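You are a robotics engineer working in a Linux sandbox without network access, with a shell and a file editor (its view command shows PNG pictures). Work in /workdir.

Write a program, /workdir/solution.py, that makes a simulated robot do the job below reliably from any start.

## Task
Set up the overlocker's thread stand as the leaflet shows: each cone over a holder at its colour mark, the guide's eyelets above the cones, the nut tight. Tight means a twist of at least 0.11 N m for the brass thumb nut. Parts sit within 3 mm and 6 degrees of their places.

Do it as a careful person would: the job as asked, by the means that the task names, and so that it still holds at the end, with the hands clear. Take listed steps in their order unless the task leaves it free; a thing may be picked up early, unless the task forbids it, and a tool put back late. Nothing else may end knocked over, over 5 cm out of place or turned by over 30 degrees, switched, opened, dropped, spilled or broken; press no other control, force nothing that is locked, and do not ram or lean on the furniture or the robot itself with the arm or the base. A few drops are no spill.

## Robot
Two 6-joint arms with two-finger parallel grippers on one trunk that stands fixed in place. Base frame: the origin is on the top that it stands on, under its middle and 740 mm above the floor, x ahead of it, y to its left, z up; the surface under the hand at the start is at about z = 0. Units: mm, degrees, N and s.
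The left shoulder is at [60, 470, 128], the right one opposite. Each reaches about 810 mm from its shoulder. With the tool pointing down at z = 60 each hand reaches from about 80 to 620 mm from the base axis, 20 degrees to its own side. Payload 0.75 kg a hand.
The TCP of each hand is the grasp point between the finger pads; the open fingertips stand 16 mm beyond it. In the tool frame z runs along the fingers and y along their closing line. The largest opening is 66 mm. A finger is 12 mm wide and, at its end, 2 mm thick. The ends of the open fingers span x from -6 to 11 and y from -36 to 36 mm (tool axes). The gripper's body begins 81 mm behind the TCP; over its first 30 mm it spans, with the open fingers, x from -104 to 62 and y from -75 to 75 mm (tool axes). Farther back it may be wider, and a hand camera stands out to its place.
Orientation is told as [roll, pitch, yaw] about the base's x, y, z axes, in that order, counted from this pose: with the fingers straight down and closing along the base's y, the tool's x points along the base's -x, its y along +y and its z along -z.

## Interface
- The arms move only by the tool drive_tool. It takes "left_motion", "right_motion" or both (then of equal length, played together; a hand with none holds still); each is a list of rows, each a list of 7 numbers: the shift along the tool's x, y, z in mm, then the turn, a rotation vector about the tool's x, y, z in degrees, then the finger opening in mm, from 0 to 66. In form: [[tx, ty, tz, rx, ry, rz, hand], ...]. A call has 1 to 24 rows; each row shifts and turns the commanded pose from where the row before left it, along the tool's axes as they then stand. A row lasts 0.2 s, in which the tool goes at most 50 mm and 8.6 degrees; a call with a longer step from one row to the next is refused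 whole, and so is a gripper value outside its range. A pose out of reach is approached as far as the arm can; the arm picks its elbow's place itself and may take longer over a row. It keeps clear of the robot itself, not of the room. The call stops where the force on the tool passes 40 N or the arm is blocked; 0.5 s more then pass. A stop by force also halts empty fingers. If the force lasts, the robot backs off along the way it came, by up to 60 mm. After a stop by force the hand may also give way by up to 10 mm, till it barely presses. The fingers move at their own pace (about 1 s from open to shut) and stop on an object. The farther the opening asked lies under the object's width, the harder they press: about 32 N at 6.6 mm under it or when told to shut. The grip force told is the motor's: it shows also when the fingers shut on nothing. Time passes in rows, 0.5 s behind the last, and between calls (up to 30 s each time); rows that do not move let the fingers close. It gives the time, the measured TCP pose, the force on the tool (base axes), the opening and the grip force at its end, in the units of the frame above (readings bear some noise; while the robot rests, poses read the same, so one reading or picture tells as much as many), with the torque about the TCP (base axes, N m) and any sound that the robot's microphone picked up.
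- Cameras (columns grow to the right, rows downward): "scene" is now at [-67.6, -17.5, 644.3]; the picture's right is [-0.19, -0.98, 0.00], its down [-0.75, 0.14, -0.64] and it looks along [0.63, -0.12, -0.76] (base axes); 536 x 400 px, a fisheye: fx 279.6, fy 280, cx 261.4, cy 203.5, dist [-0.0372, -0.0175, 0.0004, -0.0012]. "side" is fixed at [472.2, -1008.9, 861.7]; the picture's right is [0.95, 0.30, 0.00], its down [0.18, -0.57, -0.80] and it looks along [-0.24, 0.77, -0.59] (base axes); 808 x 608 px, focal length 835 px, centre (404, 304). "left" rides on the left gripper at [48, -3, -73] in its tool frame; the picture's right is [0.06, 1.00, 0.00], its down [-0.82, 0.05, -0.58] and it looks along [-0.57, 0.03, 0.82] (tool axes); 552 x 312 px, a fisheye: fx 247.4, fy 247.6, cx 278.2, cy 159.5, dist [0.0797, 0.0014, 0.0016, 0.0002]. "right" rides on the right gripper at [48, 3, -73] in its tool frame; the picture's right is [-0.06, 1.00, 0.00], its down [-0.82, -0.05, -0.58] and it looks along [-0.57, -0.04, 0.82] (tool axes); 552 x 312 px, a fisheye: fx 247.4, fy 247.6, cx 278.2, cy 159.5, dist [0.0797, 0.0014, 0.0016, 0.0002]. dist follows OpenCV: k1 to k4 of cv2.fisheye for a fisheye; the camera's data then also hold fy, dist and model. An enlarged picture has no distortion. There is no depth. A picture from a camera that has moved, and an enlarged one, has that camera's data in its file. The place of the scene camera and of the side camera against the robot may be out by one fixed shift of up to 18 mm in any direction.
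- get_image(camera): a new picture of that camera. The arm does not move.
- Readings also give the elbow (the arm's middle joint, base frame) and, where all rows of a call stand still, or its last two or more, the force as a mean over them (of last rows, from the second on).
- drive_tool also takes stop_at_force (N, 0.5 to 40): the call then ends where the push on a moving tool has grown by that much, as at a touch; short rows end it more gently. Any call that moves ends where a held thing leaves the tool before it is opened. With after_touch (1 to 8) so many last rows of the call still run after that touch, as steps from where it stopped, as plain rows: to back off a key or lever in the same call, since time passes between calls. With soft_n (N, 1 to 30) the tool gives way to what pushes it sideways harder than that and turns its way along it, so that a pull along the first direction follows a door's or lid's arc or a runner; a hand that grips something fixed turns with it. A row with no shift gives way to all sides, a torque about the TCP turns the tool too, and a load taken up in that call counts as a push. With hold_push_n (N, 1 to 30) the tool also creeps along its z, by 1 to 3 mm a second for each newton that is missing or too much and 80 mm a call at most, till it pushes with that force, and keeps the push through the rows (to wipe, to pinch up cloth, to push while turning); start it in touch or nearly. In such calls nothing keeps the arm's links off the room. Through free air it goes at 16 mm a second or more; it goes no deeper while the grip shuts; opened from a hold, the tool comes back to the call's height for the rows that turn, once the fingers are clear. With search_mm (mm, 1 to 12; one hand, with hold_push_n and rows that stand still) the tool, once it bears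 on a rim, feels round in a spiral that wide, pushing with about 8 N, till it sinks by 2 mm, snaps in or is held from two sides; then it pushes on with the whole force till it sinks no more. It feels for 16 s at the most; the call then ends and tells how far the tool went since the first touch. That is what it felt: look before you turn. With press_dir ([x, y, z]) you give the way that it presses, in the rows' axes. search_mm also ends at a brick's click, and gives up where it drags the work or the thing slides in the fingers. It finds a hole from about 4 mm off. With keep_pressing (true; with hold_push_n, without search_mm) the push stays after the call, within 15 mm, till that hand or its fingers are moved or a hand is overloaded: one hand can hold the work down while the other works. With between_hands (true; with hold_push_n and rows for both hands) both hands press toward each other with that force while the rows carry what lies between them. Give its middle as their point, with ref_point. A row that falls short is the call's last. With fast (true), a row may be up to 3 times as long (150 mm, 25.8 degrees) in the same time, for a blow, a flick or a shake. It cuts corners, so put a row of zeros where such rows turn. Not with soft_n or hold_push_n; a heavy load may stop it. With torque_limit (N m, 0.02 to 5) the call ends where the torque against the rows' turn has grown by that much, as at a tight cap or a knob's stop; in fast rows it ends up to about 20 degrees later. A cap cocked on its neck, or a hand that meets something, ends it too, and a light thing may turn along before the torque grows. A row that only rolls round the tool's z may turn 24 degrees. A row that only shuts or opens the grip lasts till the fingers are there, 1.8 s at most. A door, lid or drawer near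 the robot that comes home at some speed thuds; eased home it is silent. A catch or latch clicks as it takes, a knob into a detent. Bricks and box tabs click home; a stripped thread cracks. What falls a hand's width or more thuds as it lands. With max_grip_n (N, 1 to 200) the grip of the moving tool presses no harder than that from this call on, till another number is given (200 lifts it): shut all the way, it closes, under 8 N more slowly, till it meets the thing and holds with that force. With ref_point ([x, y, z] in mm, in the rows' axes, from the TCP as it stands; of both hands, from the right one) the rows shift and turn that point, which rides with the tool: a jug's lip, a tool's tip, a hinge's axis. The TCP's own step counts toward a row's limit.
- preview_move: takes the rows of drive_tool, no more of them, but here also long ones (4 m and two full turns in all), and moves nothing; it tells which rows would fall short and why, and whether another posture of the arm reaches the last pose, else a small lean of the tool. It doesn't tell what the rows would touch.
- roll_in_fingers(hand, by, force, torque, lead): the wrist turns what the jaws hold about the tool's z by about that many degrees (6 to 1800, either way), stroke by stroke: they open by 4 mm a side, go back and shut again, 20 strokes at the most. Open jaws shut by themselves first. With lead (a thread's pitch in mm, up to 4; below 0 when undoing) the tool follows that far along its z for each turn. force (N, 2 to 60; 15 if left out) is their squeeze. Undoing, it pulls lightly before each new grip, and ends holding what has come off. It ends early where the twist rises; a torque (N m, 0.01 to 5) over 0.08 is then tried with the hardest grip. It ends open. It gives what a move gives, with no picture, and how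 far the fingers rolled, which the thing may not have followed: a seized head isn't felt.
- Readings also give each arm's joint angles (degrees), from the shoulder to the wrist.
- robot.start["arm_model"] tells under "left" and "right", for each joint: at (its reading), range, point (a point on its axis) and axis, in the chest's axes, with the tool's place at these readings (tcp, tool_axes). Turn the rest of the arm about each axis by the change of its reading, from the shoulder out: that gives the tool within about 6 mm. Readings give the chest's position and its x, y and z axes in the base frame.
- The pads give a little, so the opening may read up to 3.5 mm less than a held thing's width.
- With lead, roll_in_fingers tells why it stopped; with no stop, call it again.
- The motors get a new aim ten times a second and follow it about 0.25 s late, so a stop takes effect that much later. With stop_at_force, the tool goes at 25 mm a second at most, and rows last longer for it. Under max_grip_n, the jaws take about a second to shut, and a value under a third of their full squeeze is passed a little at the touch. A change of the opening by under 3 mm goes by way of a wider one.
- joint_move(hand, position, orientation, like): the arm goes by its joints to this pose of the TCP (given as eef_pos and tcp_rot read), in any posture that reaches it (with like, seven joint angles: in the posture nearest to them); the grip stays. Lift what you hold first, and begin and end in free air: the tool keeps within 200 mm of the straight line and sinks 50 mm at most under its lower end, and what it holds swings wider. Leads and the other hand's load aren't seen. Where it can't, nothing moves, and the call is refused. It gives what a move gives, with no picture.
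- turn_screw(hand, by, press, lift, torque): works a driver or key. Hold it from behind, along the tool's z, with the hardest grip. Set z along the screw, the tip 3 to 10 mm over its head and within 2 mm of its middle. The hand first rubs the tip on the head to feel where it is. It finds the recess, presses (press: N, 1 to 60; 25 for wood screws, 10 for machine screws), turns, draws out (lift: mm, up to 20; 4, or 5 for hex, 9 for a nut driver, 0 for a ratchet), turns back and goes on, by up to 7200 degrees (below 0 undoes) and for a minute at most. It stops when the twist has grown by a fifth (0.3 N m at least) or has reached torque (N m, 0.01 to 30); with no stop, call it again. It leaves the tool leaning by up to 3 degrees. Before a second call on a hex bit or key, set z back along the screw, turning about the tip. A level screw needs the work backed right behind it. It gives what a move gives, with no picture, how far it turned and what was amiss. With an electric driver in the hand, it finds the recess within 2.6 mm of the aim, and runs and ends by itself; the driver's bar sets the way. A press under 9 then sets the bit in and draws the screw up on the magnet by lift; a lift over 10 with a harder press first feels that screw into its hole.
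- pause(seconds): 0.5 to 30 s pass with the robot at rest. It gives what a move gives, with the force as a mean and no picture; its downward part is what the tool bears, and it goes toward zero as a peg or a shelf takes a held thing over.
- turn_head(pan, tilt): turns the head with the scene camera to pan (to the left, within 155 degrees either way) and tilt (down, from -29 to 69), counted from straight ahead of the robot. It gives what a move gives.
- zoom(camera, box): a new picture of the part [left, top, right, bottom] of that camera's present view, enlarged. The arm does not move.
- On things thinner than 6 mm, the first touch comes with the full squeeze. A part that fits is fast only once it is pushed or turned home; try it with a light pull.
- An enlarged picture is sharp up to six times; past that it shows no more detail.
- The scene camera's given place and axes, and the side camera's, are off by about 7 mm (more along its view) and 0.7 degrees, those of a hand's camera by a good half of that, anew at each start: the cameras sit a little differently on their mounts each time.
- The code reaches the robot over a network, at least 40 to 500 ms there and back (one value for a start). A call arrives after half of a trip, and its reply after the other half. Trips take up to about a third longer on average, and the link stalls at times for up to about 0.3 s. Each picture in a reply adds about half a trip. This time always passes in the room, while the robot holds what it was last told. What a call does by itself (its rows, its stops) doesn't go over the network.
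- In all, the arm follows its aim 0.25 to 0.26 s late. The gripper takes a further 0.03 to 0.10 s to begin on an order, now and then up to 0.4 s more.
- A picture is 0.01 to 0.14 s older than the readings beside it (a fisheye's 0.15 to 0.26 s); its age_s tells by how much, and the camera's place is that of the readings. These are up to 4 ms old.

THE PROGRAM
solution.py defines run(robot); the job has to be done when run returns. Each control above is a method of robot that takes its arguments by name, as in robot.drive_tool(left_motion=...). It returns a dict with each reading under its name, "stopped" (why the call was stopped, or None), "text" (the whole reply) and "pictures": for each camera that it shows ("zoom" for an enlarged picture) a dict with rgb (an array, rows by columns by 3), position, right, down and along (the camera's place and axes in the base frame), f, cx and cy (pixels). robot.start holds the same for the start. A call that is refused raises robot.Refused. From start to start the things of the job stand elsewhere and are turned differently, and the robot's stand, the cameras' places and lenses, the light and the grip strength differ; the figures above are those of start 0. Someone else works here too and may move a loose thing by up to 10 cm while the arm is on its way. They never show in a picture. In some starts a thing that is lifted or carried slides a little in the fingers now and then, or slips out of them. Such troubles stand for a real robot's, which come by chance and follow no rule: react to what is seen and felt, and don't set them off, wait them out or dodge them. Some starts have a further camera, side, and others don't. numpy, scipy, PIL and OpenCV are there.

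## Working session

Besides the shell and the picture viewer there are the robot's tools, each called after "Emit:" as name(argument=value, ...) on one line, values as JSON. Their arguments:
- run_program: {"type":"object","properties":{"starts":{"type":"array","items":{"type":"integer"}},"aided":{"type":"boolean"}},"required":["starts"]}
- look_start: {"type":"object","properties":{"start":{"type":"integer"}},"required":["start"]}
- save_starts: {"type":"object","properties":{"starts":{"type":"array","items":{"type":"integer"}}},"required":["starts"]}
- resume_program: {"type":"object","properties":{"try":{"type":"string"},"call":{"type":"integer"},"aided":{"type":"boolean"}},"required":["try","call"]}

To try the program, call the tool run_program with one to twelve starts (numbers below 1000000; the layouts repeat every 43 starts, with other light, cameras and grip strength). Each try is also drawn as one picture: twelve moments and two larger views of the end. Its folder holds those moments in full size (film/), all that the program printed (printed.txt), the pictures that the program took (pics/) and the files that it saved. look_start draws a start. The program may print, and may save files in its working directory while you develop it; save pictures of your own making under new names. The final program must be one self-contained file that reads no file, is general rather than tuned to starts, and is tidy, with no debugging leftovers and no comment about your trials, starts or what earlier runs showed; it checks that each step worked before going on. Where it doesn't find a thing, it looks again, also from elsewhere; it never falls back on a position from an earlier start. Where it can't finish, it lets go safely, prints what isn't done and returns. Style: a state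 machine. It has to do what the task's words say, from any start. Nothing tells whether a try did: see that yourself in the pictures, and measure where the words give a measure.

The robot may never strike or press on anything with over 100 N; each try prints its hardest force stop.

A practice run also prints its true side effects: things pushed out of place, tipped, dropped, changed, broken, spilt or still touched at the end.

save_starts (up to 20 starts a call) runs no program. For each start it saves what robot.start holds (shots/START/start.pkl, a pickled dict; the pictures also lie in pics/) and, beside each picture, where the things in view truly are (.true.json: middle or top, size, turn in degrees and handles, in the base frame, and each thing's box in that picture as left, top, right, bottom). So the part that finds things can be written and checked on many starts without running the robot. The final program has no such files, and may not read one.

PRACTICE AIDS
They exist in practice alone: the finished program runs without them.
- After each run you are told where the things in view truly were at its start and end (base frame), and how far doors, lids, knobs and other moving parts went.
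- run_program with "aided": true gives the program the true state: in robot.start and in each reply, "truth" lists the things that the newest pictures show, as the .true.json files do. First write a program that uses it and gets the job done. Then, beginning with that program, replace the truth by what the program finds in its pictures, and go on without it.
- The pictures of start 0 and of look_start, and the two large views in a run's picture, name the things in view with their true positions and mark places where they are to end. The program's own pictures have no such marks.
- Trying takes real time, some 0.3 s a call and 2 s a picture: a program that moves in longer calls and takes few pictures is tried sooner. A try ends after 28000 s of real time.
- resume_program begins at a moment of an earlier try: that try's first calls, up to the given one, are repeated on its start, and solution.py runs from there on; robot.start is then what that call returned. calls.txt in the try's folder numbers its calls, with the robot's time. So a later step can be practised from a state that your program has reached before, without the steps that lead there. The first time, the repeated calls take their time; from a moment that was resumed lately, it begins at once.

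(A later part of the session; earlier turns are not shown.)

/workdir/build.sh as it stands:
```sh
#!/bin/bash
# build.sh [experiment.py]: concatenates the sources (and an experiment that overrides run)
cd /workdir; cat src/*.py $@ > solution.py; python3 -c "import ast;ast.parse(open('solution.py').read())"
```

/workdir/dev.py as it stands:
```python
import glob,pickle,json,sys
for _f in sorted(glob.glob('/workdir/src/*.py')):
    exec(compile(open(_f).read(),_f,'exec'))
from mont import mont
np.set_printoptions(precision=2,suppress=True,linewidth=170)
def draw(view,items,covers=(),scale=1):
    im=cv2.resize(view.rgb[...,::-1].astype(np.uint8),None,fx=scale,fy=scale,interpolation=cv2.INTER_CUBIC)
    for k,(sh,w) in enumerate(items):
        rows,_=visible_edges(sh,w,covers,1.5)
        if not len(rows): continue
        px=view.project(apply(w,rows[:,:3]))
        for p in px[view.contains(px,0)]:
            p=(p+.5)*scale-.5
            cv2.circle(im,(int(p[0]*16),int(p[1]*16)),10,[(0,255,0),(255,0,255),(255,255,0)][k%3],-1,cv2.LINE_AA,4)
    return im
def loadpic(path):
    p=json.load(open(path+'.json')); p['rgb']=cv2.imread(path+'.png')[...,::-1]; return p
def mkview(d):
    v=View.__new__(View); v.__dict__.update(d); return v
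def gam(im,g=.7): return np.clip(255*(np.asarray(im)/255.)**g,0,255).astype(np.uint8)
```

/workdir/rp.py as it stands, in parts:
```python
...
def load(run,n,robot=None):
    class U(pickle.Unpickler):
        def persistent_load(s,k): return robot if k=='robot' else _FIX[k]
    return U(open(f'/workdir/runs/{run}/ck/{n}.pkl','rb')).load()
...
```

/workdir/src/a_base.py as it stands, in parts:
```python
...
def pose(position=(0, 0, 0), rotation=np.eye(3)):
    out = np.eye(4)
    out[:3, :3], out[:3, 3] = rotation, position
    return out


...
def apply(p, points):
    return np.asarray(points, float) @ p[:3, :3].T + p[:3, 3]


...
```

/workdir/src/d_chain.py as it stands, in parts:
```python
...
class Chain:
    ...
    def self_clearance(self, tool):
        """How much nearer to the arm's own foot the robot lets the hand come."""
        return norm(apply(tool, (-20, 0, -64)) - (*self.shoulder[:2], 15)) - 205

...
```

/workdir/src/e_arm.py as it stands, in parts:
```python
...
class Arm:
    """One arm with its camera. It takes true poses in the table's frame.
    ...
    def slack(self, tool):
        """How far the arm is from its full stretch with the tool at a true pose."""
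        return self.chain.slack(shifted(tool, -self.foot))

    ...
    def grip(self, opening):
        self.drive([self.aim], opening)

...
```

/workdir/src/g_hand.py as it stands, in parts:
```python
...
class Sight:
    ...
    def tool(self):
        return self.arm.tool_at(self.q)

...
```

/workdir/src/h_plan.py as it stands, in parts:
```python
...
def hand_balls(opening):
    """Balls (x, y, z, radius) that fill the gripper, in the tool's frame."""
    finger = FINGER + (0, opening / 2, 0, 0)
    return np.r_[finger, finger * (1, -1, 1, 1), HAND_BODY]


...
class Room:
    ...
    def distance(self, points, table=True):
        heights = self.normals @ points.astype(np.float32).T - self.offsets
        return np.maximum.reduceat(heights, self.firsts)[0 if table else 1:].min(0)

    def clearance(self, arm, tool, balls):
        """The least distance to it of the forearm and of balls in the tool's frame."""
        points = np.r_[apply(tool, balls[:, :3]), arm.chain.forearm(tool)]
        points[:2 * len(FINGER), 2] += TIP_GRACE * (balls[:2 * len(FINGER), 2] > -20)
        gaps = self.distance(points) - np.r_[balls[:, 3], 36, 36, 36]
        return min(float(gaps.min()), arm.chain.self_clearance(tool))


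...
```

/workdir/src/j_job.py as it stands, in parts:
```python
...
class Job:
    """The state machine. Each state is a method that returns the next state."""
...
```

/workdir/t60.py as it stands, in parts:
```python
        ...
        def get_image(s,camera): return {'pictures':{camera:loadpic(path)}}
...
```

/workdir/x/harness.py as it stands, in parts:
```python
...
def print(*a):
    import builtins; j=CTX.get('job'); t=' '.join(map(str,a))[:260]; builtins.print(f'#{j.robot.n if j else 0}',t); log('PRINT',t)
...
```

```bash
cd /workdir && cat src/e_arm.py src/h_plan.py
```

```text
class Trouble(Exception):
    """A step did not work out."""


class Stopped(Trouble):
    """A move ended early."""


OPEN = 66.0
ROW_MM, ROW_DEGREES, CALL_ROWS = 32.0, 7.0, 24
# How far friction and weight hold each joint off its aim while it turns up and while it turns
# down: a fixed share, and a share for each 100 mm of the lever at which the hand hangs.
LAG = np.array([[-0.13, -0.55, 0.15, -0.22, -0.3, -0.12], [0.18, 0.15, 1.0, 0.16, 0.15, 0.18]])
LAG_BY_LEVER = np.array([[0, 0.13, 0, 0.3, 0.3, 0], [0, 0.43, 0, 0.3, 0.3, 0]])
STEERING = [0, 4, 1]    # in fine work the foot and the wrist steer, and the shoulder lowers


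class Arm:
    """One arm with its camera. It takes true poses in the table's frame.

    The joints' zero points, the camera's mount and the arm's foot are calibrated against what
    the camera sees of the fingers and of the stand."""

    def __init__(self, robot, hand):
        self.robot, self.hand = robot, hand
        start = robot.start
        self.chain = Chain(start["arm_model"][hand], pose(start["chest position"]))
        self.read(start)
        self.lens = View(start["pictures"][hand])
        self.told_mount = inv(read_tool(start, hand)) @ self.lens.pose
        self.mount, self.offsets, self.foot = self.told_mount, np.zeros(6), np.zeros(3)
        self.finger_fits, self.sightings = [], []
        self.learnt_lag = np.zeros((2, 6))
        self.aim, self.aim_opening = self.q, OPEN
        self.failures = collections.Counter()   # by the kind of part and the lean of the grip

    def read(self, reply):
        told = np.array(reply[self.hand + "_joint angles"], float)[JOINTS]
        q = self.chain.inverse(read_tool(reply, self.hand), told)
        self.q = told if q is None else q
        self.opening = reply[self.hand + "_opening"]
        self.reply = reply
        return reply

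    def tool_at(self, q):
        return shifted(self.chain.forward(q + self.offsets), self.foot)

    @property
    def tool(self):
        return self.tool_at(self.q)

    def calibrate(self):
        """Fits the joints' zero points, the camera's mount and the foot to all that was seen."""
        def whitener(information, floor):
            spread = 0.5 * np.linalg.inv(information) + np.diag(np.square(floor))
            return np.linalg.cholesky(np.linalg.inv(spread)).T

        floor = vec(0.4, 0.4, 0.4, 0.08, 0.08, 0.08)
        fingers = [(inv(f.pose), whitener(f.information, 0.3 * floor)) for f in self.finger_fits]
        floors = [floor] * (len(self.sightings) - 1) + [0.2 * floor]    # the newest counts most
        stands = [(q, seen, stand, whitener(information, least))
                  for (q, seen, stand, information), least in zip(self.sightings, floors)]

        def misses(x):
            self.offsets, self.mount, self.foot = x[:6], self.told_mount @ twist(x[6:12]), x[12:]
            rows = [x / np.r_[np.full(6, 3.0), 6, 6, 6, 0.6, 0.6, 0.6, 12, 12, 1.5]]
            rows += [weigh @ untwist(seen @ inv(self.mount)) for seen, weigh in fingers]
            rows += [weigh @ untwist(seen @ inv(self.tool_at(q) @ self.mount) @ stand)
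                     for q, seen, stand, weigh in stands]
            return np.concatenate(rows)

        x = np.r_[self.offsets, untwist(inv(self.told_mount) @ self.mount), self.foot]
        for _ in range(3):
            miss = misses(x)
            slope = np.array([misses(x + 0.01 * step) - miss for step in np.eye(len(x))]).T / 0.01
            weight = np.ones(len(miss))
            for _ in range(4):
                step = np.linalg.lstsq(slope * weight[:, None], -miss * weight, rcond=None)[0]
                weight = (1 + ((miss + slope @ step) / 3) ** 2) ** -0.5
            x = x + step
            if np.abs(step).max() < 0.3:
                break
        misses(x)

    def solve(self, tool, seed=None):
        """The joint readings that put the tool at a true pose, or None."""
        q = self.chain.inverse(shifted(tool, -self.foot), None if seed is None else seed + self.offsets)
        return None if q is None else q - self.offsets

    def slack(self, tool):
        """How far the arm is from its full stretch with the tool at a true pose."""
        return self.chain.slack(shifted(tool, -self.foot))

    def drawn_in(self, tool, distance, slack=4.0):
        """The pose moved toward the shoulder by this much, or as much more as brings it in reach."""
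        inward = unit((self.chain.shoulder - tool[:3, 3]) * (1, 1, 0))
        distance = min(distance, max(0, norm((self.chain.shoulder - tool[:3, 3])[:2]) - 230))
        while self.slack(shifted(tool, inward * distance)) < slack and distance < 300:
            distance += 5
        return shifted(tool, inward * distance)

    def band(self, q):
        """The two ends of the range in which friction holds each joint off its aim."""
        tool, points, axes = self.chain.frames(q)
        lever = np.sum(np.cross(UP, apply(tool, (0, 0, -100)) - points) * axes, 1) / 100
        return LAG + LAG_BY_LEVER * lever + self.learnt_lag

    def drive(self, aims, opening=None, **options):
        """Plays one row for each set of aimed joint angles."""
        self.aim_opening = self.aim_opening if opening is None else opening
        aims = self.paced(aims)
        for first in range(0, len(aims), CALL_ROWS):
            poses = [self.chain.forward(q) for q in [self.aim, *aims[first:first + CALL_ROWS]]]
            rows = [[*untwist(inv(a) @ b).tolist(), float(self.aim_opening)]
                    for a, b in zip(poses, poses[1:])]
            reply = self.read(self.robot.drive_tool(**{self.hand + "_motion": rows}, **options))
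            self.aim = self.q if reply["stopped"] else aims[first + len(rows) - 1]
            if reply["stopped"]:
                raise Stopped(reply["stopped"])
            if "out of reach" in reply["text"]:
                self.sync()
                raise Stopped(f"the {self.hand} arm falls short")

    def aims_for(self, path):
        """Aims that lead the joints along a path, their friction allowed for."""
        aims, q, lag = [], self.q, self.q - self.aim
        for ahead in path:
            lag = np.clip(lag - 12 * (ahead - q), *self.band(ahead))
            aims.append(ahead - lag)
            q = ahead
        return aims

    def joints_for(self, tools):
        path = [self.q]
        for tool in tools:
            path.append(self.solve(tool, path[-1]))
            if path[-1] is None:
                raise Trouble(f"the {self.hand} arm cannot reach {tool[:3, 3].round()}")
        return path[1:]

    def can_follow(self, tools):
        """Whether the joints stay within their ranges on the way through some poses."""
        least = min(2, self.chain.spare(self.q) - 0.3)
        with contextlib.suppress(Trouble):
            return all(self.chain.spare(q) > least for q in self.joints_for(tools))
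        return False

    def paced(self, aims):
        """The same aims, with more between those that lie too far apart for one row."""
        out, ahead = [self.aim], list(aims)
        while ahead:
            step = untwist(inv(self.chain.forward(out[-1])) @ self.chain.forward(ahead[0]))
            if norm(step[:3]) > 48 or norm(step[3:]) > 8.3:
                ahead.insert(0, (out[-1] + ahead[0]) / 2)
            else:
                out.append(ahead.pop(0))
        return out[1:]

    def follow(self, path, opening=None, free=True):
        """Leads the joints along a path. In free air, where they end tells of their friction."""
        aims = self.aims_for(path)
        self.drive(aims + aims[-1:], opening)
        if free and self.slack(self.tool) > 8:
            at_edge = np.abs(path[-1] - aims[-1] - self.band(path[-1])) < 1e-6
            low, high = LAG + self.learnt_lag + 0.4 * at_edge * np.clip(self.q - path[-1], -0.6, 0.6)
            half = np.maximum(high - low, 0.4 * (LAG[1] - LAG[0])) / 2
            self.learnt_lag = np.clip((low + high) / 2 + np.outer((-1, 1), half) - LAG, -1.2, 1.2)

    def between(self, a, b, share):
        """A pose on the way from a to b that swings round the shoulder."""
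        ends = []
        for tool in (a, b):
            out = tool[:3, 3] - self.chain.shoulder
            own = rot(-UP * heading(out)) @ tool[:3, :3]
            yaw = heading(np.cross(own[:, 1], UP))
            ends.append(np.r_[norm(out[:2]), heading(out), tool[2, 3], yaw,
                              rotvec(rot(-UP * yaw) @ own @ TOOL_DOWN)])
        radius, bearing, height, yaw, *lean = ends[0] + share * (ends[1] - ends[0])
        place = self.chain.shoulder * (1, 1, 0) + radius * level(bearing) + height * UP
        return pose(place, rot(UP * (bearing + yaw)) @ rot(lean) @ TOOL_DOWN)

    def route(self, corners, pace=1.0):
        """Poses, one a row, through the corners; it starts and ends gently."""
        path = []
        for a, b in zip(corners, corners[1:]):
            middle = self.between(a, b, 0.5)
            steps = [untwist(inv(p) @ q) for p, q in ((a, middle), (middle, b))]
            rows = sum(max(norm(s[:3]) / ROW_MM, norm(s[3:]) / ROW_DEGREES) for s in steps) / pace
            if rows < 1e-3:
                continue
            speeds = np.minimum(1, 0.34 * (1 + np.arange(math.ceil(rows) + 2)))
            speeds = np.minimum(speeds, speeds[::-1])
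            path += [self.between(a, b, share) for share in np.cumsum(speeds) / speeds.sum()]
        return path

    def move(self, *corners, opening=None, pace=1.0, free=True):
        tools = self.route([self.tool, *corners], pace) or corners[-1:]
        self.follow(self.joints_for(tools), opening, free)

    def steering(self, point):
        """How a point of the tool moves for a degree of each steering joint."""
        tool, jacobian = self.chain.jacobian(self.q + self.offsets)
        swing = np.cross(np.radians(jacobian[3:].T), tool[:3, :3] @ point).T
        return (jacobian[:3] + swing)[:, STEERING]

    def raised(self, tool, height):
        """The pose from which the shoulder alone lowers the tool by so much to the given one."""
        q = self.joints_for([tool])[0]
        q[1] += height / self.chain.jacobian(q)[1][2, 1]
        return self.tool_at(q)

    def creep(self, point, target, gap, tolerance):
        """Steers a point of the tool to where the shoulder alone takes it down the gap to a target."""
        for _ in range(12):
            slope = self.steering(point)
            turns = np.linalg.solve(slope, target - apply(self.tool, point))
            height = -slope[2, 2] * turns[2]
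            if norm(slope[:, :2] @ turns[:2]) < tolerance and 0 < height < gap + 1.5:
                return True
            wanted = height > (gap + 1, gap + 1, gap + 1)
            wanted[:2] = np.linalg.norm(slope * turns, axis=0)[:2] > 0.5 * tolerance
            turns[2] = np.clip(gap - height, -3, 3) / slope[2, 2] * (wanted[2] or height <= 0)
            step = np.zeros(6)
            step[STEERING] = turns * (0.8 * wanted[0], 0.8 * wanted[1], 1)
            self.follow([self.q + step])
        return False

    def lower(self, depth):
        """Lowers the shoulder's aim: the tool sinks by depth, or presses with about half as many N."""
        step = np.eye(6)[1] * -depth / self.steering(np.zeros(3))[2, 2]
        count = math.ceil(abs(depth) / 2)
        self.follow([self.q + step * (i + 1) / count for i in range(count)], free=False)

    def settle(self, depth):
        """Lowers the tool by depth in small steps, or till its load bears on something."""
        for _ in range(math.ceil(depth / 6)):
            height = self.tool[2, 3]
            self.lower(6)
            if height - self.tool[2, 3] < 2:
                break

    def stir(self, point, radius, phase):
        """Leads the aim of a point of the tool once round a level circle, and back."""
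        slope, aims = self.steering(point), []
        for angle in phase + np.arange(0, 361, 45):
            aims.append(self.aim.copy())
            aims[-1][STEERING] += np.linalg.solve(slope, radius * level(angle))
        self.drive(aims + [self.aim])

    def wind(self, tools, torque):
        """Turns what the fingers hold through some poses; True if it resists with this torque."""
        aims = self.aims_for(self.joints_for(tools))
        try:
            self.drive(aims + aims[-1:], torque_limit=torque)
        except Stopped as stop:
            if "torque" not in str(stop):
                raise
            return True
        return False

    def relax(self):
        """Takes the aim to where the joints stand, so that the tool presses on nothing."""
        self.drive(list(np.linspace(self.aim, self.q - self.band(self.q).mean(0), 3)[1:]))

    def grip(self, opening):
        self.drive([self.aim], opening)

    def holds(self):
        return self.aim_opening == 0 and self.opening > 3

    def withdraw(self, distance=50.0):
        """Opens the hand and draws it back along its fingers."""
        if self.aim_opening == 0:
            self.relax()
            self.grip(min(OPEN, self.opening + 16))
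        self.move(self.drawn_in(backed(self.tool, 20), 0), pace=0.3, free=False)
        self.move(self.drawn_in(backed(self.tool, distance - 20), 0), opening=OPEN, pace=0.6)

    def put_down(self, depth):
        """Lowers the hand by depth, or till its load touches something."""
        tools = self.route([self.tool, shifted(self.tool, -depth * UP)], pace=0.2)
        with contextlib.suppress(Stopped):
            self.drive(self.aims_for(self.joints_for(tools)), stop_at_force=20)

    def sync(self):
        """Gives the joints a known aim, at which they stay where they are. Rows let the aim drift."""
        aim = self.q - self.band(self.q).mean(0)
        told = self.chain.forward(aim)
        angles = Rotation.from_matrix(told[:3, :3] @ TOOL_DOWN).as_euler("xyz", degrees=True)
        with contextlib.suppress(self.robot.Refused):
            self.read(self.robot.joint_move(hand=self.hand, position=told[:3, 3].tolist(),
                                            orientation=angles.tolist(),
                                            like=self.reply[self.hand + "_joint angles"]))
            self.aim = aim

    def parking(self):
        bearing = math.copysign(12, self.chain.shoulder[1])
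        place = self.chain.shoulder * (1, 1, 0) + 240 * level(bearing) + 250 * UP
        return pose(place, tool_rotation(bearing))

    def parked(self):
        return norm((self.tool - self.parking())[:3, 3]) < 25


# ---------------------------------------------------------------------------------- planning

PINCH = vec(3, 0, 10)       # the middle of the fingertips' pads in the tool's frame
NUT_PINCH = vec(1.5, 0, 10)
HOVER = 14.0                # how far over its mouth a part is held to be looked at
MARGIN = 24.0               # the room that a way should leave round the hand and its load


def lattice(xs, ys, zs, radius):
    return [(x, y, z, radius) for x in xs for y in ys for z in zs]


HAND_BODY = np.array(
    lattice((-14, 0, 14), np.linspace(-72, 72, 11), (-90,), 10)
    + lattice((-28, 28), np.linspace(-28, 28, 5), (-90,), 10)
    + lattice((53,), (0,), (-78,), 14) + lattice((-55, -72, -88), (-12, 12), (-100, -130), 17)
    + lattice((0,), (0,), (-120, -150, -180, -205), 38), float)
FINGER = np.array(
    lattice((-2, 7), (2,), (13,), 3) + lattice((-3, 7), (5,), (3,), 5)
    + lattice((-4, 6), (8,), (-10,), 8) + lattice((-6, 6), (13,), (-27,), 12)
    + lattice((-6, 6), (15,), (-47, -67), 14), float)
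TIP_GRACE = 9.0     # the fingertips may come this much nearer to what lies under them


def hand_balls(opening):
    """Balls (x, y, z, radius) that fill the gripper, in the tool's frame."""
    finger = FINGER + (0, opening / 2, 0, 0)
    return np.r_[finger, finger * (1, -1, 1, 1), HAND_BODY]


def robot_shape(arms):
    """The head's pole and the arms' feet."""
    shape = Shape()
    shape.lathe([(52, 0), (52, 90)], weight=0)
    ends = vec(0, 0, 60), vec(-72, 0, 480)
    shape.hull([end + 30 * level(a) for end in ends for a in range(0, 360, 45)])
    for arm in arms:
        shape.lathe([(104, 0), (104, 15)], arm.chain.shoulder[:2], weight=0)
        shape.lathe([(76, 0), (76, 160)], arm.chain.shoulder[:2], weight=0)
    return shape


class Room:
    """What stands in the way: the table, and shapes at their poses."""

    def __init__(self, things):
        normals, offsets = [UP[None]], [np.zeros(1)]
        for shape, at in things:
            for n, d in shape.solids:
                normals.append(n @ at[:3, :3].T)
                offsets.append(d + normals[-1] @ at[:3, 3])
        self.firsts = np.cumsum([0] + [len(d) for d in offsets[:-1]])
        self.normals = np.concatenate(normals).astype(np.float32)
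        self.offsets = np.concatenate(offsets).astype(np.float32)[:, None]

    def distance(self, points, table=True):
        heights = self.normals @ points.astype(np.float32).T - self.offsets
        return np.maximum.reduceat(heights, self.firsts)[0 if table else 1:].min(0)

    def clearance(self, arm, tool, balls):
        """The least distance to it of the forearm and of balls in the tool's frame."""
        points = np.r_[apply(tool, balls[:, :3]), arm.chain.forearm(tool)]
        points[:2 * len(FINGER), 2] += TIP_GRACE * (balls[:2 * len(FINGER), 2] > -20)
        gaps = self.distance(points) - np.r_[balls[:, 3], 36, 36, 36]
        return min(float(gaps.min()), arm.chain.self_clearance(tool))


def ease(arm, tools, room, balls):
    """How well an arm can take these tool poses: 1 with room to spare, under 0 not at all."""
    score = min(1.0, *(arm.slack(tool) / 20 for tool in tools))
    for tool in tools:
        if score <= 0:
            return -1.0
        score = min(score, room.clearance(arm, tool, balls) / 12)
    for tool in (tools[0], tools[-1]):
        q = arm.solve(tool) if score > 0 else None
        if q is None:
            return -1.0
        score = min(score, arm.chain.spare(q) / 8, (q[4] - 8) / 12)
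    return score


def find_route(arm, goal, room, balls, least_height=0.0):
    """Corners of a low way to a pose that keeps the hand and its load clear of things."""
    start, best = arm.tool, (-math.inf, None)
    lowest = max(least_height, min(start[2, 3], goal[2, 3]))
    # Near its two ends a way may be as tight as the ends themselves are.
    ends = [(end, max(0, MARGIN - room.clearance(arm, end, balls))) for end in (start, goal)]
    for height, pull in itertools.product(lowest + np.arange(0, 260, 20), (0, 50, 110, 180, 400)):
        cost = 0.02 * (height - lowest) + 0.015 * pull
        for first, last in [(pull, 0), (0, pull), (pull, pull)] if pull else [(0, 0)]:
            score = MARGIN - cost
            if score <= best[0]:
                continue
            corners = [arm.drawn_in(shifted(end, UP * max(0, height - end[2, 3])), inward)
                       for end, inward in ((start, first), (goal, last))] + [goal]
            tools = arm.route([start] + corners, pace=0.6)
            for tool in tools:
                grace = max(tight - 0.3 * norm((tool - end)[:3, 3]) for end, tight in ends)
                score = min(score, room.clearance(arm, tool, balls) + max(grace, 0) - cost)
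                if score <= best[0] or arm.slack(tool) < min(2, arm.slack(start) - 1):
                    break
            else:
                best = (score, corners, cost) if arm.can_follow(tools) else best
    if best[1] is None or best[0] + best[2] < 6:
        raise Trouble(f"the {arm.hand} arm has no free way to {goal[:3, 3].round()}")
    return best[1]


def views_of(arms, place, things):
    """Arms with poses from which their cameras look down on a place, the clearest first."""
    room, ring = Room(things), place + [40 * level(a) for a in range(0, 360, 30)]
    views = []
    for arm, askew in itertools.product(arms, (0, 50, -50, 100, -100)):
        for lean in (-20, -5, 10, 25):
            turn = tool_rotation(heading(place - arm.chain.shoulder) + askew, lean) @ arm.mount[:3, :3]
            eye = place - 290 * turn[:, 2]
            tool = pose(eye, turn) @ inv(arm.mount)
            if ease(arm, [tool], room, hand_balls(OPEN)) > 0.7:
                cost = covered(eye, ring, things).mean() + 0.006 * lean + 0.001 * abs(askew)
                views.append((cost, arm, tool))
                break
    return [view[1:] for view in sorted(views, key=lambda view: view[0])]


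class Grip:
    """A way for an arm to hold a part: the tool heads so far off its x, and leans off its axis."""

    def __init__(self, arm, kind, turn, lean, shift=(0, 0, 0)):
        self.arm, self.kind, self.turn, self.lean = arm, kind, turn, lean
        self.pinch, self.pad = kind.pinch + shift, NUT_PINCH if kind is NUT else PINCH
        self.held = pose(self.pad) @ inv(pose(self.pinch, tool_rotation(turn, lean)))
        self.width = kind.width(turn) - kind.taper * shift[2]
        self.opening = min(OPEN, self.width + 22)
        self.standoff = max(55, (kind.height - self.pinch[2]) * math.cos(math.radians(lean)) + 30)

    def tool(self, where):
        """The tool's pose on the part that stands so."""
        return where @ inv(self.held)

    def rate(self, where, room):
        """How well the part can be taken from, or left at, a pose: 1 at best, under 0 not at all."""
        tool, arm = self.tool(where), self.arm
        tools = [backed(tool, self.standoff), tool, shifted(tool, UP * lift_for(self.kind, where))]
        askew = wrap(heading(tool[:3, 1]) - 90 - heading(tool[:3, 3] - arm.chain.shoulder))
        lean = math.degrees(math.acos(np.clip(-tool[2, 2], -1, 1)))
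        cost = lean_cost(self.kind, lean) + 0.0012 * abs(askew)
        cost += 0.004 * np.clip(50 - arm.slack(tool), 0, 50)
        return ease(arm, tools, room, hand_balls(self.opening)) * (1 - cost) * trust_in(self)


def lean_cost(kind, lean):
    return 0.005 * abs(lean) + 0.015 * min(abs(lean), 21) * (kind is NUT)


def trust_in(grip):
    """Less than 1 for a grip that has failed more than once."""
    return 0.7 ** max(0, grip.arm.failures[grip.kind, grip.lean] - 1)


def lift_for(kind, where):
    """How far a part must rise to be clear of its seat, the rack or the table."""
    in_seat = where[2, 2] > 0.7 and kind.seat - 4 < where[2, 3] < kind.mouth + 4
    return kind.mouth + HOVER - where[2, 3] if in_seat else 32.0


class Transfer:
    """A planned move of a part: the grip, and the pose at which the part is to end."""

    def __init__(self, score=0.0, grip=None, goal=None):
        self.score, self.grip, self.goal = score, grip, goal


def best_heading(arm, kind, where, lean, room, least):
    """For a round part: the score of the best heading of the tool, and that heading."""
    bearing = heading(where[:3, 3] - arm.chain.shoulder)
    best = (least, bearing)
    for askew in (0, 15, -15, 30, -30, 50, -50, 70, -70, 90, -90, 115, -115):
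        if best[0] < 1 - lean_cost(kind, lean) - 0.0012 * abs(askew):
            grip = Grip(arm, kind, bearing + askew - yaw_of(where), lean)
            best = max(best, (grip.rate(where, room), bearing + askew))
    return best


def plan_transfer(arms, kind, start, goal, room):
    """The best way for one arm to take a part from start to goal."""
    best = Transfer()
    leans = (0, 4, 8, 12, 16, 21) if kind is NUT else (0, 10, 20, 30, 40, 50)
    for lean, sign, arm in itertools.product(leans, (1, -1), arms):
        if best.score >= 1 - lean_cost(kind, lean):
            break
        radii = [apart(end, pose(arm.chain.shoulder)) for end in (start, goal)]
        backward = lean and (kind.period or min(radii) < 230)
        if max(radii) > 620 + 3.5 * lean or sign < 0 and not backward:
            continue
        lean *= sign
        if kind.period:
            for grip in (Grip(arm, kind, turn, lean) for turn in kind.turns()):
                score = grip.rate(goal, room)
                if score > best.score and (score := min(score, grip.rate(start, room))) > best.score:
                    best = Transfer(score, grip, goal)
        else:
            score, last = best_heading(arm, kind, goal, lean, room, best.score)
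            if score > best.score:
                other, first = best_heading(arm, kind, start, lean, room, best.score)
                if other > best.score:
                    grip = Grip(arm, kind, first - yaw_of(start), lean)
                    best = Transfer(min(score, other), grip, upright(*goal[:3, 3], last - grip.turn))
    return best


def free_spots(kind, start, goal, room):
    """Poses on the table with room round a part, those that lie best between two poses first."""
    yaws = (0, 45, -45, 90, -90) if kind is GUIDE else (yaw_of(goal),)
    outline = kind.outline[kind.outline[:, 2] < 15] * (1, 1, 0)
    spots = []
    for x, y, yaw in itertools.product(range(70, 520, 25), range(-400, 401, 25), yaws):
        spot = upright(x, y, 0, yaw)
        gap = room.distance(apply(spot, outline) + 14 * UP, table=False).min()
        if gap > 22:
            detour = apart(spot, goal) + 0.5 * apart(spot, start)
            spots.append((detour - 4 * min(gap, 60) + 0.5 * x, spot))
    return [spot for _, spot in sorted(spots, key=lambda pair: pair[0])]


def plan_relay(arms, kind, start, goal, room, later_room):
    """The first of two transfers by way of a free spot; its score is the poorer of the two."""
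    best, tried = Transfer(), []
    for spot in free_spots(kind, start, goal, room):
        if apart(spot, start) < 30 or any(np.abs(untwist(inv(t) @ spot)).max() < 40 for t in tried):
            continue
        tried.append(spot)
        second = plan_transfer(arms, kind, spot, goal, later_room)
        if second.score > best.score:
            first = plan_transfer(arms, kind, start, spot, room)
            first.score = min(first.score, second.score)
            best = max(best, first, key=lambda transfer: transfer.score)
        if best.score > 0.85 - 0.01 * len(tried):
            break
    return best


def any_grips(arms, kind, where, room):
    """All grips from above on a part in any pose, with their scores, the best first."""
    floor, itself = apply(where, kind.points)[:, 2].min(), Room([(kind.shape, where)])
    grips = []
    for turn, lean in itertools.product(kind.turns(), range(-180, 180, 9)):
        _, closing, reaching = (where[:3, :3] @ tool_rotation(turn, lean))[2]
        for shift in kind.shifts if reaching < -0.58 and abs(closing) < 0.45 else ():
            too_low = max(0, floor + 9.5 - apply(where, kind.pinch + shift)[2])
            for grip in (Grip(arm, kind, turn, lean, shift + too_low * where[2, :3]) for arm in arms):
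                body = apply(grip.tool(where), HAND_BODY[:, :3])
                if np.all(itself.distance(body, table=False) > HAND_BODY[:, 3] + 4):
                    grips.append((grip.rate(where, room), grip))
    return sorted(grips, key=lambda pair: -pair[0])


def plan_rescue(kind, grips, start, goal, room):
    """The best way, with one of some scored grips, to a free spot: standing, or else lying handily."""
    best, spots = Transfer(), free_spots(kind, goal, start, room)[:150:6]
    for tilt in (0, kind.lying, -kind.lying) if kind.lying else (0,):
        rests = [(score, grip, kind.resting(rot(tool_rotation(grip.turn)[:, 1] * tilt)))
                 for score, grip in grips]
        rests = [(score, grip, rest) for score, grip, rest in rests if grip.tool(rest)[2, 2] < -0.4]
        for (score, grip, rest), spot, askew in itertools.product(rests[:24], spots, (0, 50, -50)):
            if score <= best.score + 0.02:
                break
            yaw = heading(spot[:3, 3] - grip.arm.chain.shoulder) + askew
            end = upright(*spot[:3, 3], yaw + 90 - heading(grip.tool(rest)[:3, 1])) @ rest
            if room.distance(apply(end, kind.outline), table=False).min() > 18:
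                score = min(score, grip.rate(end, room) * (1 - apart(end, start) / 1500))
                if tilt and score > best.score:     # it has to be stood up from there
                    raising = Grip(grip.arm, kind, grip.turn, math.copysign(54, tilt))
                    score = min(score, raising.rate(shifted(end, 4 * UP), room))
                best = max(best, Transfer(score, grip, end), key=lambda transfer: transfer.score)
        if best.score > 0.12:
            break
    return best


class Stroke:
    """A way to turn the nut: the leaning hand swings round the stud, so far to either side."""

    def __init__(self, arm, lean, swing, pinch):
        self.arm, self.kind, self.lean, self.swing, self.pinch = arm, NUT, lean, swing, pinch

    def tool(self, angle, press=0.0):
        turn = tool_rotation(heading(self.pinch - self.arm.chain.shoulder) + angle, self.lean)
        return pose(self.pinch - press * UP, turn) @ pose(-NUT_PINCH)

    def arc(self, end, step=7.5, press=0.0):
        """Poses from the hand's present heading to an angle."""
        start = wrap(heading(-self.arm.tool[:3, 0]) - heading(self.pinch - self.arm.chain.shoulder))
        angles = np.linspace(start, end, math.ceil(abs(end - start) / step) + 1)
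        return [self.tool(angle, press) for angle in angles[1:]]

    def rate(self, room):
        tools = [self.tool(self.swing), backed(self.tool(0), 50), self.tool(-self.swing)]
        spare = min(1.0, *(0.5 + self.arm.slack(tool) / 80 for tool in tools))
        worth = (self.swing + 40 - 0.3 * self.lean) * spare * trust_in(self)
        return max(0, ease(self.arm, tools, room, hand_balls(40))) * worth


def plan_stroke(arms, pinch, room):
    strokes = [Stroke(arm, lean, swing, pinch)
               for arm in arms for lean in (0, 8, 15, 22, 29, 36) for swing in (56, 45, 30, 20)]
    best = max(strokes, key=lambda stroke: stroke.rate(room))
    if best.rate(room) <= 0:
        raise Trouble("the nut is out of reach")
    return best
```

```bash
cd /workdir && cat > t81.py <<'E'
from rp import *
job,st=load('047_start139',224); arm=job.grip.arm
print(st,arm.tool,arm.q,arm.aim,arm.reply['text'])
room=job.scene.room(job.part)
print('clear',room.clearance(arm,arm.tool,hand_balls(43)),'load',room.distance(apply(arm.tool@job.held,job.part.kind.outline)).min(), 'slack',arm.slack(arm.tool))
print('self',arm.chain.self_clearance(arm.tool)); print(arm.tool@job.held)
for p in job.scene.parts: print(p.kind.name,p.pose[:3,3].round())
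print(job.scene.stand[:3,3])
E
python3 t81.py; sed -n 215,228p runs/047_start139/calls.txt | cut -c1-200; ls runs/047_start139/film
```

```text
recover [[ -0.2   -0.98   0.07 185.7 ]
 [ -0.93   0.21   0.32 120.15]
 [ -0.32  -0.    -0.95 179.49]
 [  0.     0.     0.     1.  ]] [75.06 40.   40.17  4.66 81.43 -5.82] [75.06 40.   40.17  4.66 81.43 -5.82] time: 318.2
left_eef_pos: [308.6, 510.4, 255.7]
left_tcp_rot: [-1.6, -0.1, 12.8]
left_ft_force: [5.0, 1.0, 6.3]
left_torque: [-0.05, 0.34, -0.01]
left_opening: 65.5
left_finger_force: 0.1
left_joint angles: [-10.6, -20.2, 0.0, 105.4, 1.6, 94.7, 2.4]
left_elbow: [13.0, 461.2, 429.9]
right_eef_pos: [198.3, 111.0, 181.9]
right_tcp_rot: [2.9, -18.8, 80.4]
right_ft_force: [-5.4, -20.2, -9.9]
right_torque: [0.46, 0.01, -0.01]
right_opening: 42.6
right_finger_force: 32.6
right_joint angles: [75.0, 40.0, 0.0, 40.1, 4.7, 81.5, -5.9]
right_elbow: [121.9, -240.1, 319.0]
right joints allow a turn about the tool's z of: [180.0, -170.0]
chest position: [-0.2, -0.0, 128.0]
chest axes: [[1.0, 0.0, 0.0], [0.0, 1.0, 0.0], [0.0, 0.0, 1.0]]
head pan, tilt: [0.0, 56.0]
stops so far: 1, the hardest at 40 N
stopped in row 24 (right hand): the force on the tool passed its limit at 40 N (the readings are from after the stop); the commanded pose is now the measured one
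clear 94.86825561523438 load 26.45137 slack 18.74838576051377
self 439.71863631511417
[[  0.99   0.15  -0.   185.87]
 [ -0.15   0.99   0.01 119.59]
 [  0.    -0.01   1.    85.81]
 [  0.     0.     0.     1.  ]]
holder [ 187. -112.   16.]
holder [186. -34.  16.]
holder [185. 121.  16.]
holder [185.  43.  16.]
yellow cone [ 229. -300.   -1.]
teal cone [  41. -191.    0.]
black cone [  34. -293.    0.]
red cone [ 353. -265.    0.]
lower mast [328. 340.   4.]
upper mast [328. 270.   4.]
guide [369. -61.   0.]
nut [414. 179.   0.]
[245.58   4.75   0.  ]
215 299.5 s zoom
216 300.6 s pause
217 303.1 s drive_tool
218 304.1 s drive_tool
219 305.0 s drive_tool
220 306.0 s drive_tool
221 307.1 s drive_tool
222 308.8 s drive_tool
223 310.6 s drive_tool
224 318.2 s drive_tool
225 318.9 s joint_move
226 319.7 s joint_move
227 320.5 s drive_tool
228 328.2 s drive_tool
00_0s.png
01_39s.png
02_87s.png
03_166s.png
04_244s.png
05_354s.png
06_469s.png
07_537s.png
08_633s.png
09_816s.png
10_972s.png
11_1146s.png
```

View /workdir/runs/047_start139/film.png

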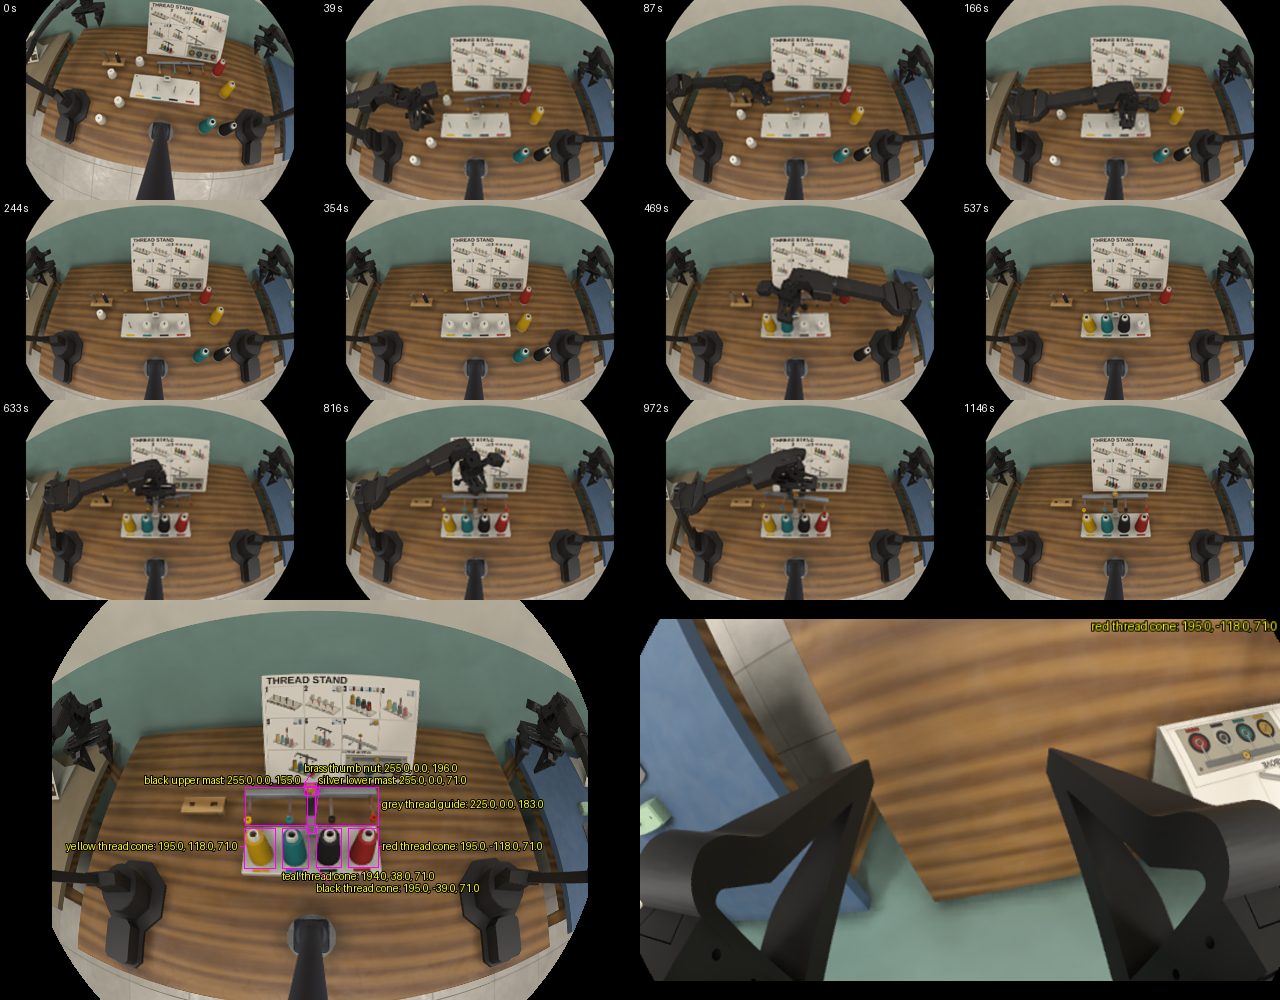

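```bash
cd /workdir && python3 -c "
import json,glob
f=glob.glob('shots/3/pics/*scene*.true.json')[0]
for t in json.load(open(f))['things'][-5:]: print(t)"; for s in 136 138 140 151; do echo $s; grep "^#.* \(tighten\|straighten\|check_nut\|finish\)" runs/047_start$s/log.txt; done; awk '/ tighten/,0' runs/047_start140/log.txt | cut -c1-160
```

```text
{'name': 'silver lower mast', 'centre': [290.0, 285.0, 59.0], 'size': [18.0, 12.0, 110.0], 'yaw': -90.0, 'tilt': 0, 'foot_top_z': [4.0, 114.0], 'box': [130, 220, 148, 242]}
{'name': 'black upper mast', 'centre': [290.0, 215.0, 53.0], 'size': [18.0, 12.0, 99.0], 'yaw': -90.0, 'tilt': 0, 'foot_top_z': [4.0, 103.0], 'box': [158, 222, 172, 242]}
{'name': 'grey thread guide', 'centre': [285.0, -96.0, 7.0], 'size': [260.0, 75.0, 14.0], 'yaw': -87.0, 'tilt': 0, 'foot_top_z': [0.0, 14.0], 'box': [235, 220, 336, 256]}
{'name': 'brass thumb nut', 'centre': [264.0, 118.0, 6.0], 'size': [24.0, 23.0, 12.0], 'yaw': 81.0, 'tilt': 0, 'foot_top_z': [0.0, 12.0], 'box': [200, 245, 209, 255]}
{'name': 'leaflet', 'centre': [486.0, -110.0, 133.0], 'size': [420.0, 193.0, 265.0], 'yaw': -93.0, 'tilt': 0, 'foot_top_z': [0.0, 265.0], 'box': [202, 96, 370, 208]}
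136
#564 t822 r939 tighten
#652 t1023 r1166 straighten
#665 t1041 r1182 tighten
#703 t1115 r1249 straighten
#716 t1133 r1266 check_nut
#718 t1134 r1268 finish
138
#538 t769 r907 tighten
#626 t950 r1121 straighten
#639 t967 r1139 tighten
#677 t1040 r1211 straighten
#690 t1057 r1225 check_nut
#692 t1058 r1227 finish
140
#569 t944 r1065 tighten
#657 t1170 r1290 straighten
#670 t1191 r1309 tighten
#708 t1278 r1423 straighten
#721 t1299 r1448 check_nut
#723 t1301 r1451 finish
151
#603 t886 r1035 tighten
#691 t1083 r1237 straighten
#704 t1100 r1254 tighten
#737 t1169 r1323 straighten
#750 t1187 r1339 check_nut
#752 t1188 r1341 finish
#569 t944 r1065 tighten
   move#571 l 3 [342.  20. 251.] err [-0.3  0.2  4.6] slack 109 g 65.5
   find#573 matenut 0.89 n251 [-0.87  0.97  1.12  0.33  0.48  0.27]
   move#574 l 1 [358.  -5. 211.] err [-0.6  0.5  0.5] slack 109 g 37.6
   wind#577 False [1.4 0.4 1.7] 22.5
   wind#582 False [1.  0.1 1. ] 22.6
   wind#587 False [1.6 0.3 1.6] 22.8
   wind#592 False [0.9 0.6 2.2] 22.8
   wind#597 False [ 0.1 -0.6  2.7] 22.6
   wind#602 False [-0.2 -0.1  1. ] 22.3
   wind#607 False [1.3 0.3 1.3] 22.1
   wind#612 False [-0.1 -0.3  3. ] 22.1
   wind#617 False [ 1.  -0.1  1.4] 22.1
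   wind#622 False [ 0.3 -0.2  2. ] 22.1
   wind#627 False [0.8 0.1 2. ] 22.1
   wind#632 False [ 1.5 -0.4  1.7] 22.1
   wind#637 False [ 1.5 -0.8  2. ] 22.1
   wind#642 False [ 1.6 -0.2  2.3] 22.1
   wind#647 False [ 0.6 -0.6  3. ] 22.1
   wind#652 False [1.5 1.1 1.8] 22.1
   move#656 l 1 [352.   6. 226.] err [-0.6  0.4 -0.2] slack 111 g 33.0
   move#657 l 1 [342.  21. 250.] err [-0.9  0.6 -0.5] slack 112 g 66.0
#657 t1170 r1290 straighten
   move#659 l 3 [361.  77. 250.] err [ 1.7 -0.8  0.9] slack 47 g 66.0
   stand True [-0.68  0.04 -1.53  0.1   0.11  0.06]
   move#662 l 1 [361.  68. 196.] err [0.7 1.3 0.1] slack 70 g 66.0
   move#667 l 1 [361.  72. 214.] err [ 0.4 -0.9 -1.2] slack 62 g 31.2
   move#668 l 1 [362.  77. 247.] err [ 0.1 -0.9  1.9] slack 47 g 66.0
   find#670 sGUIDE 0.78 n436 [ 0.29  0.4   0.5   0.05 -0.22 -0.52]
#670 t1191 r1309 choose
#670 t1191 r1309 tighten
   move#672 l 3 [342.  20. 251.] err [-0.3 -1.   1.4] slack 109 g 66.0
   find#674 matenut 0.80 n249 [-0.15  0.82  0.83  0.59  0.98 -0.14]
   move#675 l 1 [358.  -5. 211.] err [-0.3 -1.6  0.3] slack 107 g 37.9
   wind#678 False [ 0.2 -0.8  2.1] 22.1
   wind#683 False [0.1 0.7 1.2] 22.1
   wind#688 False [ 0.3 -0.1  2.7] 22.1
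   wind#693 False [ 1.3 -0.4  2. ] 21.9
   !! 698 drive_tool stopped in row 8 (left hand): the torque grew by the amount asked; the commanded pose is now the measured one []
   wind#698 True [-4.9  1.6  2. ] 21.9
   !! 703 drive_tool stopped in row 5 (left hand): the torque grew by the amount asked; the commanded pose is now the measured one []
   wind#703 True [-5.9 -2.3  0.3] 21.9
   move#707 l 1 [351.   4. 228.] err [-0.6  0.3  0.4] slack 110 g 32.9
   move#708 l 1 [341.  20. 252.] err [-0.3 -0.1 -0.6] slack 110 g 65.8
#708 t1278 r1423 straighten
   move#710 l 3 [361.  77. 250.] err [0.7 1.6 0.6] slack 47 g 65.8
   stand True [ 0.17 -0.07 -1.01 -0.03 -0.06 -0.02]
   move#713 l 1 [361.  68. 196.] err [-1.8  1.  -2.4] slack 71 g 65.8
   move#718 l 1 [361.  71. 211.] err [ 0.6 -0.5  0.2] slack 64 g 31.2
   move#719 l 1 [361.  77. 246.] err [ 0.2 -0.7  1.2] slack 49 g 66.0
   find#721 sGUIDE 0.79 n436 [ 0.02  0.05  0.66  0.03 -0.19 -0.48]
#721 t1299 r1448 check_nut
   find#723 sNUT 0.78 n126 [ 0.07 -0.08 -0.36 -0.02  0.11  0.  ]
#723 t1301 r1451 choose
#723 t1301 r1451 finish
   move#724 l 3 [295. 520. 250.] err [-0.5 -2.5  0.4] slack 210 g 66.0
#724 t1305 r1455 report
PRINT The thread stand is set up.
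PRINT end t1305 calls 724 seated 12 troubles {}
```

```bash
cd /workdir && cat > x/yaw.py <<'E'


def truth_line(job,tag):
    r=job.robot._r.get_image(camera='scene')
    t={x['name']:x for x in (r['truth']['things'] if isinstance(r['truth'],dict) else r['truth'])}
    print(tag,[(k.split()[1],t[k]['yaw'],t[k]['centre']) for k in ('silver lower mast','black upper mast','grey thread guide','brass thumb nut') if k in t])
_step=Job.step
def step(s,state):
    if state.__name__ in('tighten','straighten','check_nut'): truth_line(s,'before '+state.__name__)
    return _step(s,state)
Job.step=step
_wind=Arm.wind
def wind(s,*a):
    r=_wind(s,*a); truth_line(CTX['job'],f'wind {r}'); return r
Arm.wind=wind
E
echo /workdir/runs/047_start140/ck/657.pkl > resume.txt; ./build.sh x/harness.py x/yaw.py
```

```text
(no output)
```

Emit:
resume_program(try="047_start140", call=657, aided=true)

```text
start 140: the program ran to its end; ended at 1308 s after 77 calls; force stops 0; side effects: none; picture: runs/048_start140/film.png
truly, at the start (base frame, mm): white cone holder middle [245.0, 255.0, 20.0], turned -166.0 degrees; white cone holder middle [44.0, 268.0, 20.0], turned -79.0 degrees; white cone holder middle [330.0, 282.0, 20.0], turned -116.0 degrees; white cone holder middle [334.0, 360.0, 20.0], turned -130.0 degrees; yellow thread cone middle [433.0, -393.0, 55.0], turned -40.0 degrees; teal thread cone middle [139.0, -150.0, 55.0], turned -64.0 degrees; black thread cone middle [324.0, -370.0, 55.0], turned 140.0 degrees; red thread cone middle [413.0, -257.0, 55.0], turned -146.0 degrees; silver lower mast middle [440.0, 335.0, 59.0], turned -90.0 degrees; black upper mast middle [440.0, 265.0, 53.0], turned -90.0 degrees; grey thread guide middle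 [442.0, -41.0, 7.0], turned -94.0 degrees; brass thumb nut middle [419.0, 185.0, 6.0], turned 9.0 degrees; leaflet middle [630.0, -78.0, 133.0], turned -93.0 degrees
truly, at the end (base frame, mm): white cone holder middle [295.0, -38.0, 36.0], turned -164.0 degrees; white cone holder middle [295.0, 39.0, 36.0], turned -39.0 degrees; white cone holder middle [295.0, 117.0, 36.0], turned -137.0 degrees; white cone holder middle [295.0, -117.0, 36.0], turned -160.0 degrees; yellow thread cone middle [295.0, 118.0, 71.0], turned 16.0 degrees; teal thread cone middle [294.0, 39.0, 71.0], turned -77.0 degrees; black thread cone middle [295.0, -37.0, 71.0], turned 180.0 degrees; red thread cone middle [294.0, -117.0, 71.0], turned -119.0 degrees; silver lower mast middle [355.0, 0.0, 71.0], turned -92.0 degrees; black upper mast middle [355.0, 0.0, 155.0], turned -95.0 degrees; grey thread guide middle [325.0, 0.0, 183.0], turned -90.0 degrees; brass thumb nut middle [355.0, 0.0, 196.0], turned -44.0 degrees
#657 before straighten [('lower', -93.0, [355.0, 0.0, 71.0]), ('upper', -97.0, [355.0, 0.0, 155.0]), ('thread', -99.0, [326.0, 5.0, 183.0]), ('thumb', 27.0, [355.0, 0.0, 197.0])]
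#670 before tighten [('lower', -92.0, [355.0, 0.0, 71.0]), ('upper', -95.0, [355.0, 0.0, 155.0]), ('thread', -90.0, [326.0, 0.0, 183.0]), ('thumb', 29.0, [355.0, 0.0, 197.0])]
#678 wind False [('lower', -93.0, [355.0, 0.0, 71.0]), ('upper', -98.0, [355.0, 0.0, 155.0]), ('thread', -93.0, [326.0, 2.0, 183.0]), ('thumb', -81.0, [355.0, 1.0, 197.0])]
#683 wind False [('lower', -93.0, [355.0, 0.0, 71.0]), ('upper', -98.0, [355.0, 1.0, 155.0]), ('thread', -93.0, [325.0, 2.0, 183.0]), ('thumb', 171.0, [355.0, 1.0, 196.0])]
#688 wind False [('lower', -93.0, [355.0, 0.0, 71.0]), ('upper', -98.0, [355.0, 1.0, 155.0]), ('thread', -93.0, [326.0, 2.0, 183.0]), ('thumb', 63.0, [355.0, 1.0, 196.0])]
#693 wind False [('lower', -94.0, [355.0, 0.0, 71.0]), ('upper', -102.0, [355.0, -1.0, 155.0]), ('thread', -97.0, [326.0, 2.0, 183.0]), ('thumb', -42.0, [355.0, -2.0, 196.0])]
#698 wind True [('lower', -93.0, [355.0, 1.0, 71.0]), ('upper', -98.0, [355.0, 2.0, 155.0]), ('thread', -94.0, [326.0, 4.0, 183.0]), ('thumb', -47.0, [355.0, 2.0, 196.0])]
#703 wind True [('lower', -94.0, [355.0, 0.0, 71.0]), ('upper', -102.0, [355.0, 1.0, 155.0]), ('thread', -97.0, [326.0, 6.0, 183.0]), ('thumb', -51.0, [355.0, 2.0, 196.0])]
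#708 before straighten [('lower', -87.0, [355.0, 0.0, 71.0]), ('upper', -83.0, [355.0, 0.0, 155.0]), ('thread', -78.0, [326.0, -6.0, 183.0]), ('thumb', -32.0, [355.0, 0.0, 196.0])]
#721 before check_nut [('lower', -92.0, [355.0, 0.0, 71.0]), ('upper', -95.0, [355.0, 0.0, 155.0]), ('thread', -90.0, [325.0, 0.0, 183.0]), ('thumb', -44.0, [355.0, 0.0, 196.0])]
#724 The thread stand is set up.
#724 end t1308 calls 724 seated 12 troubles {}
```

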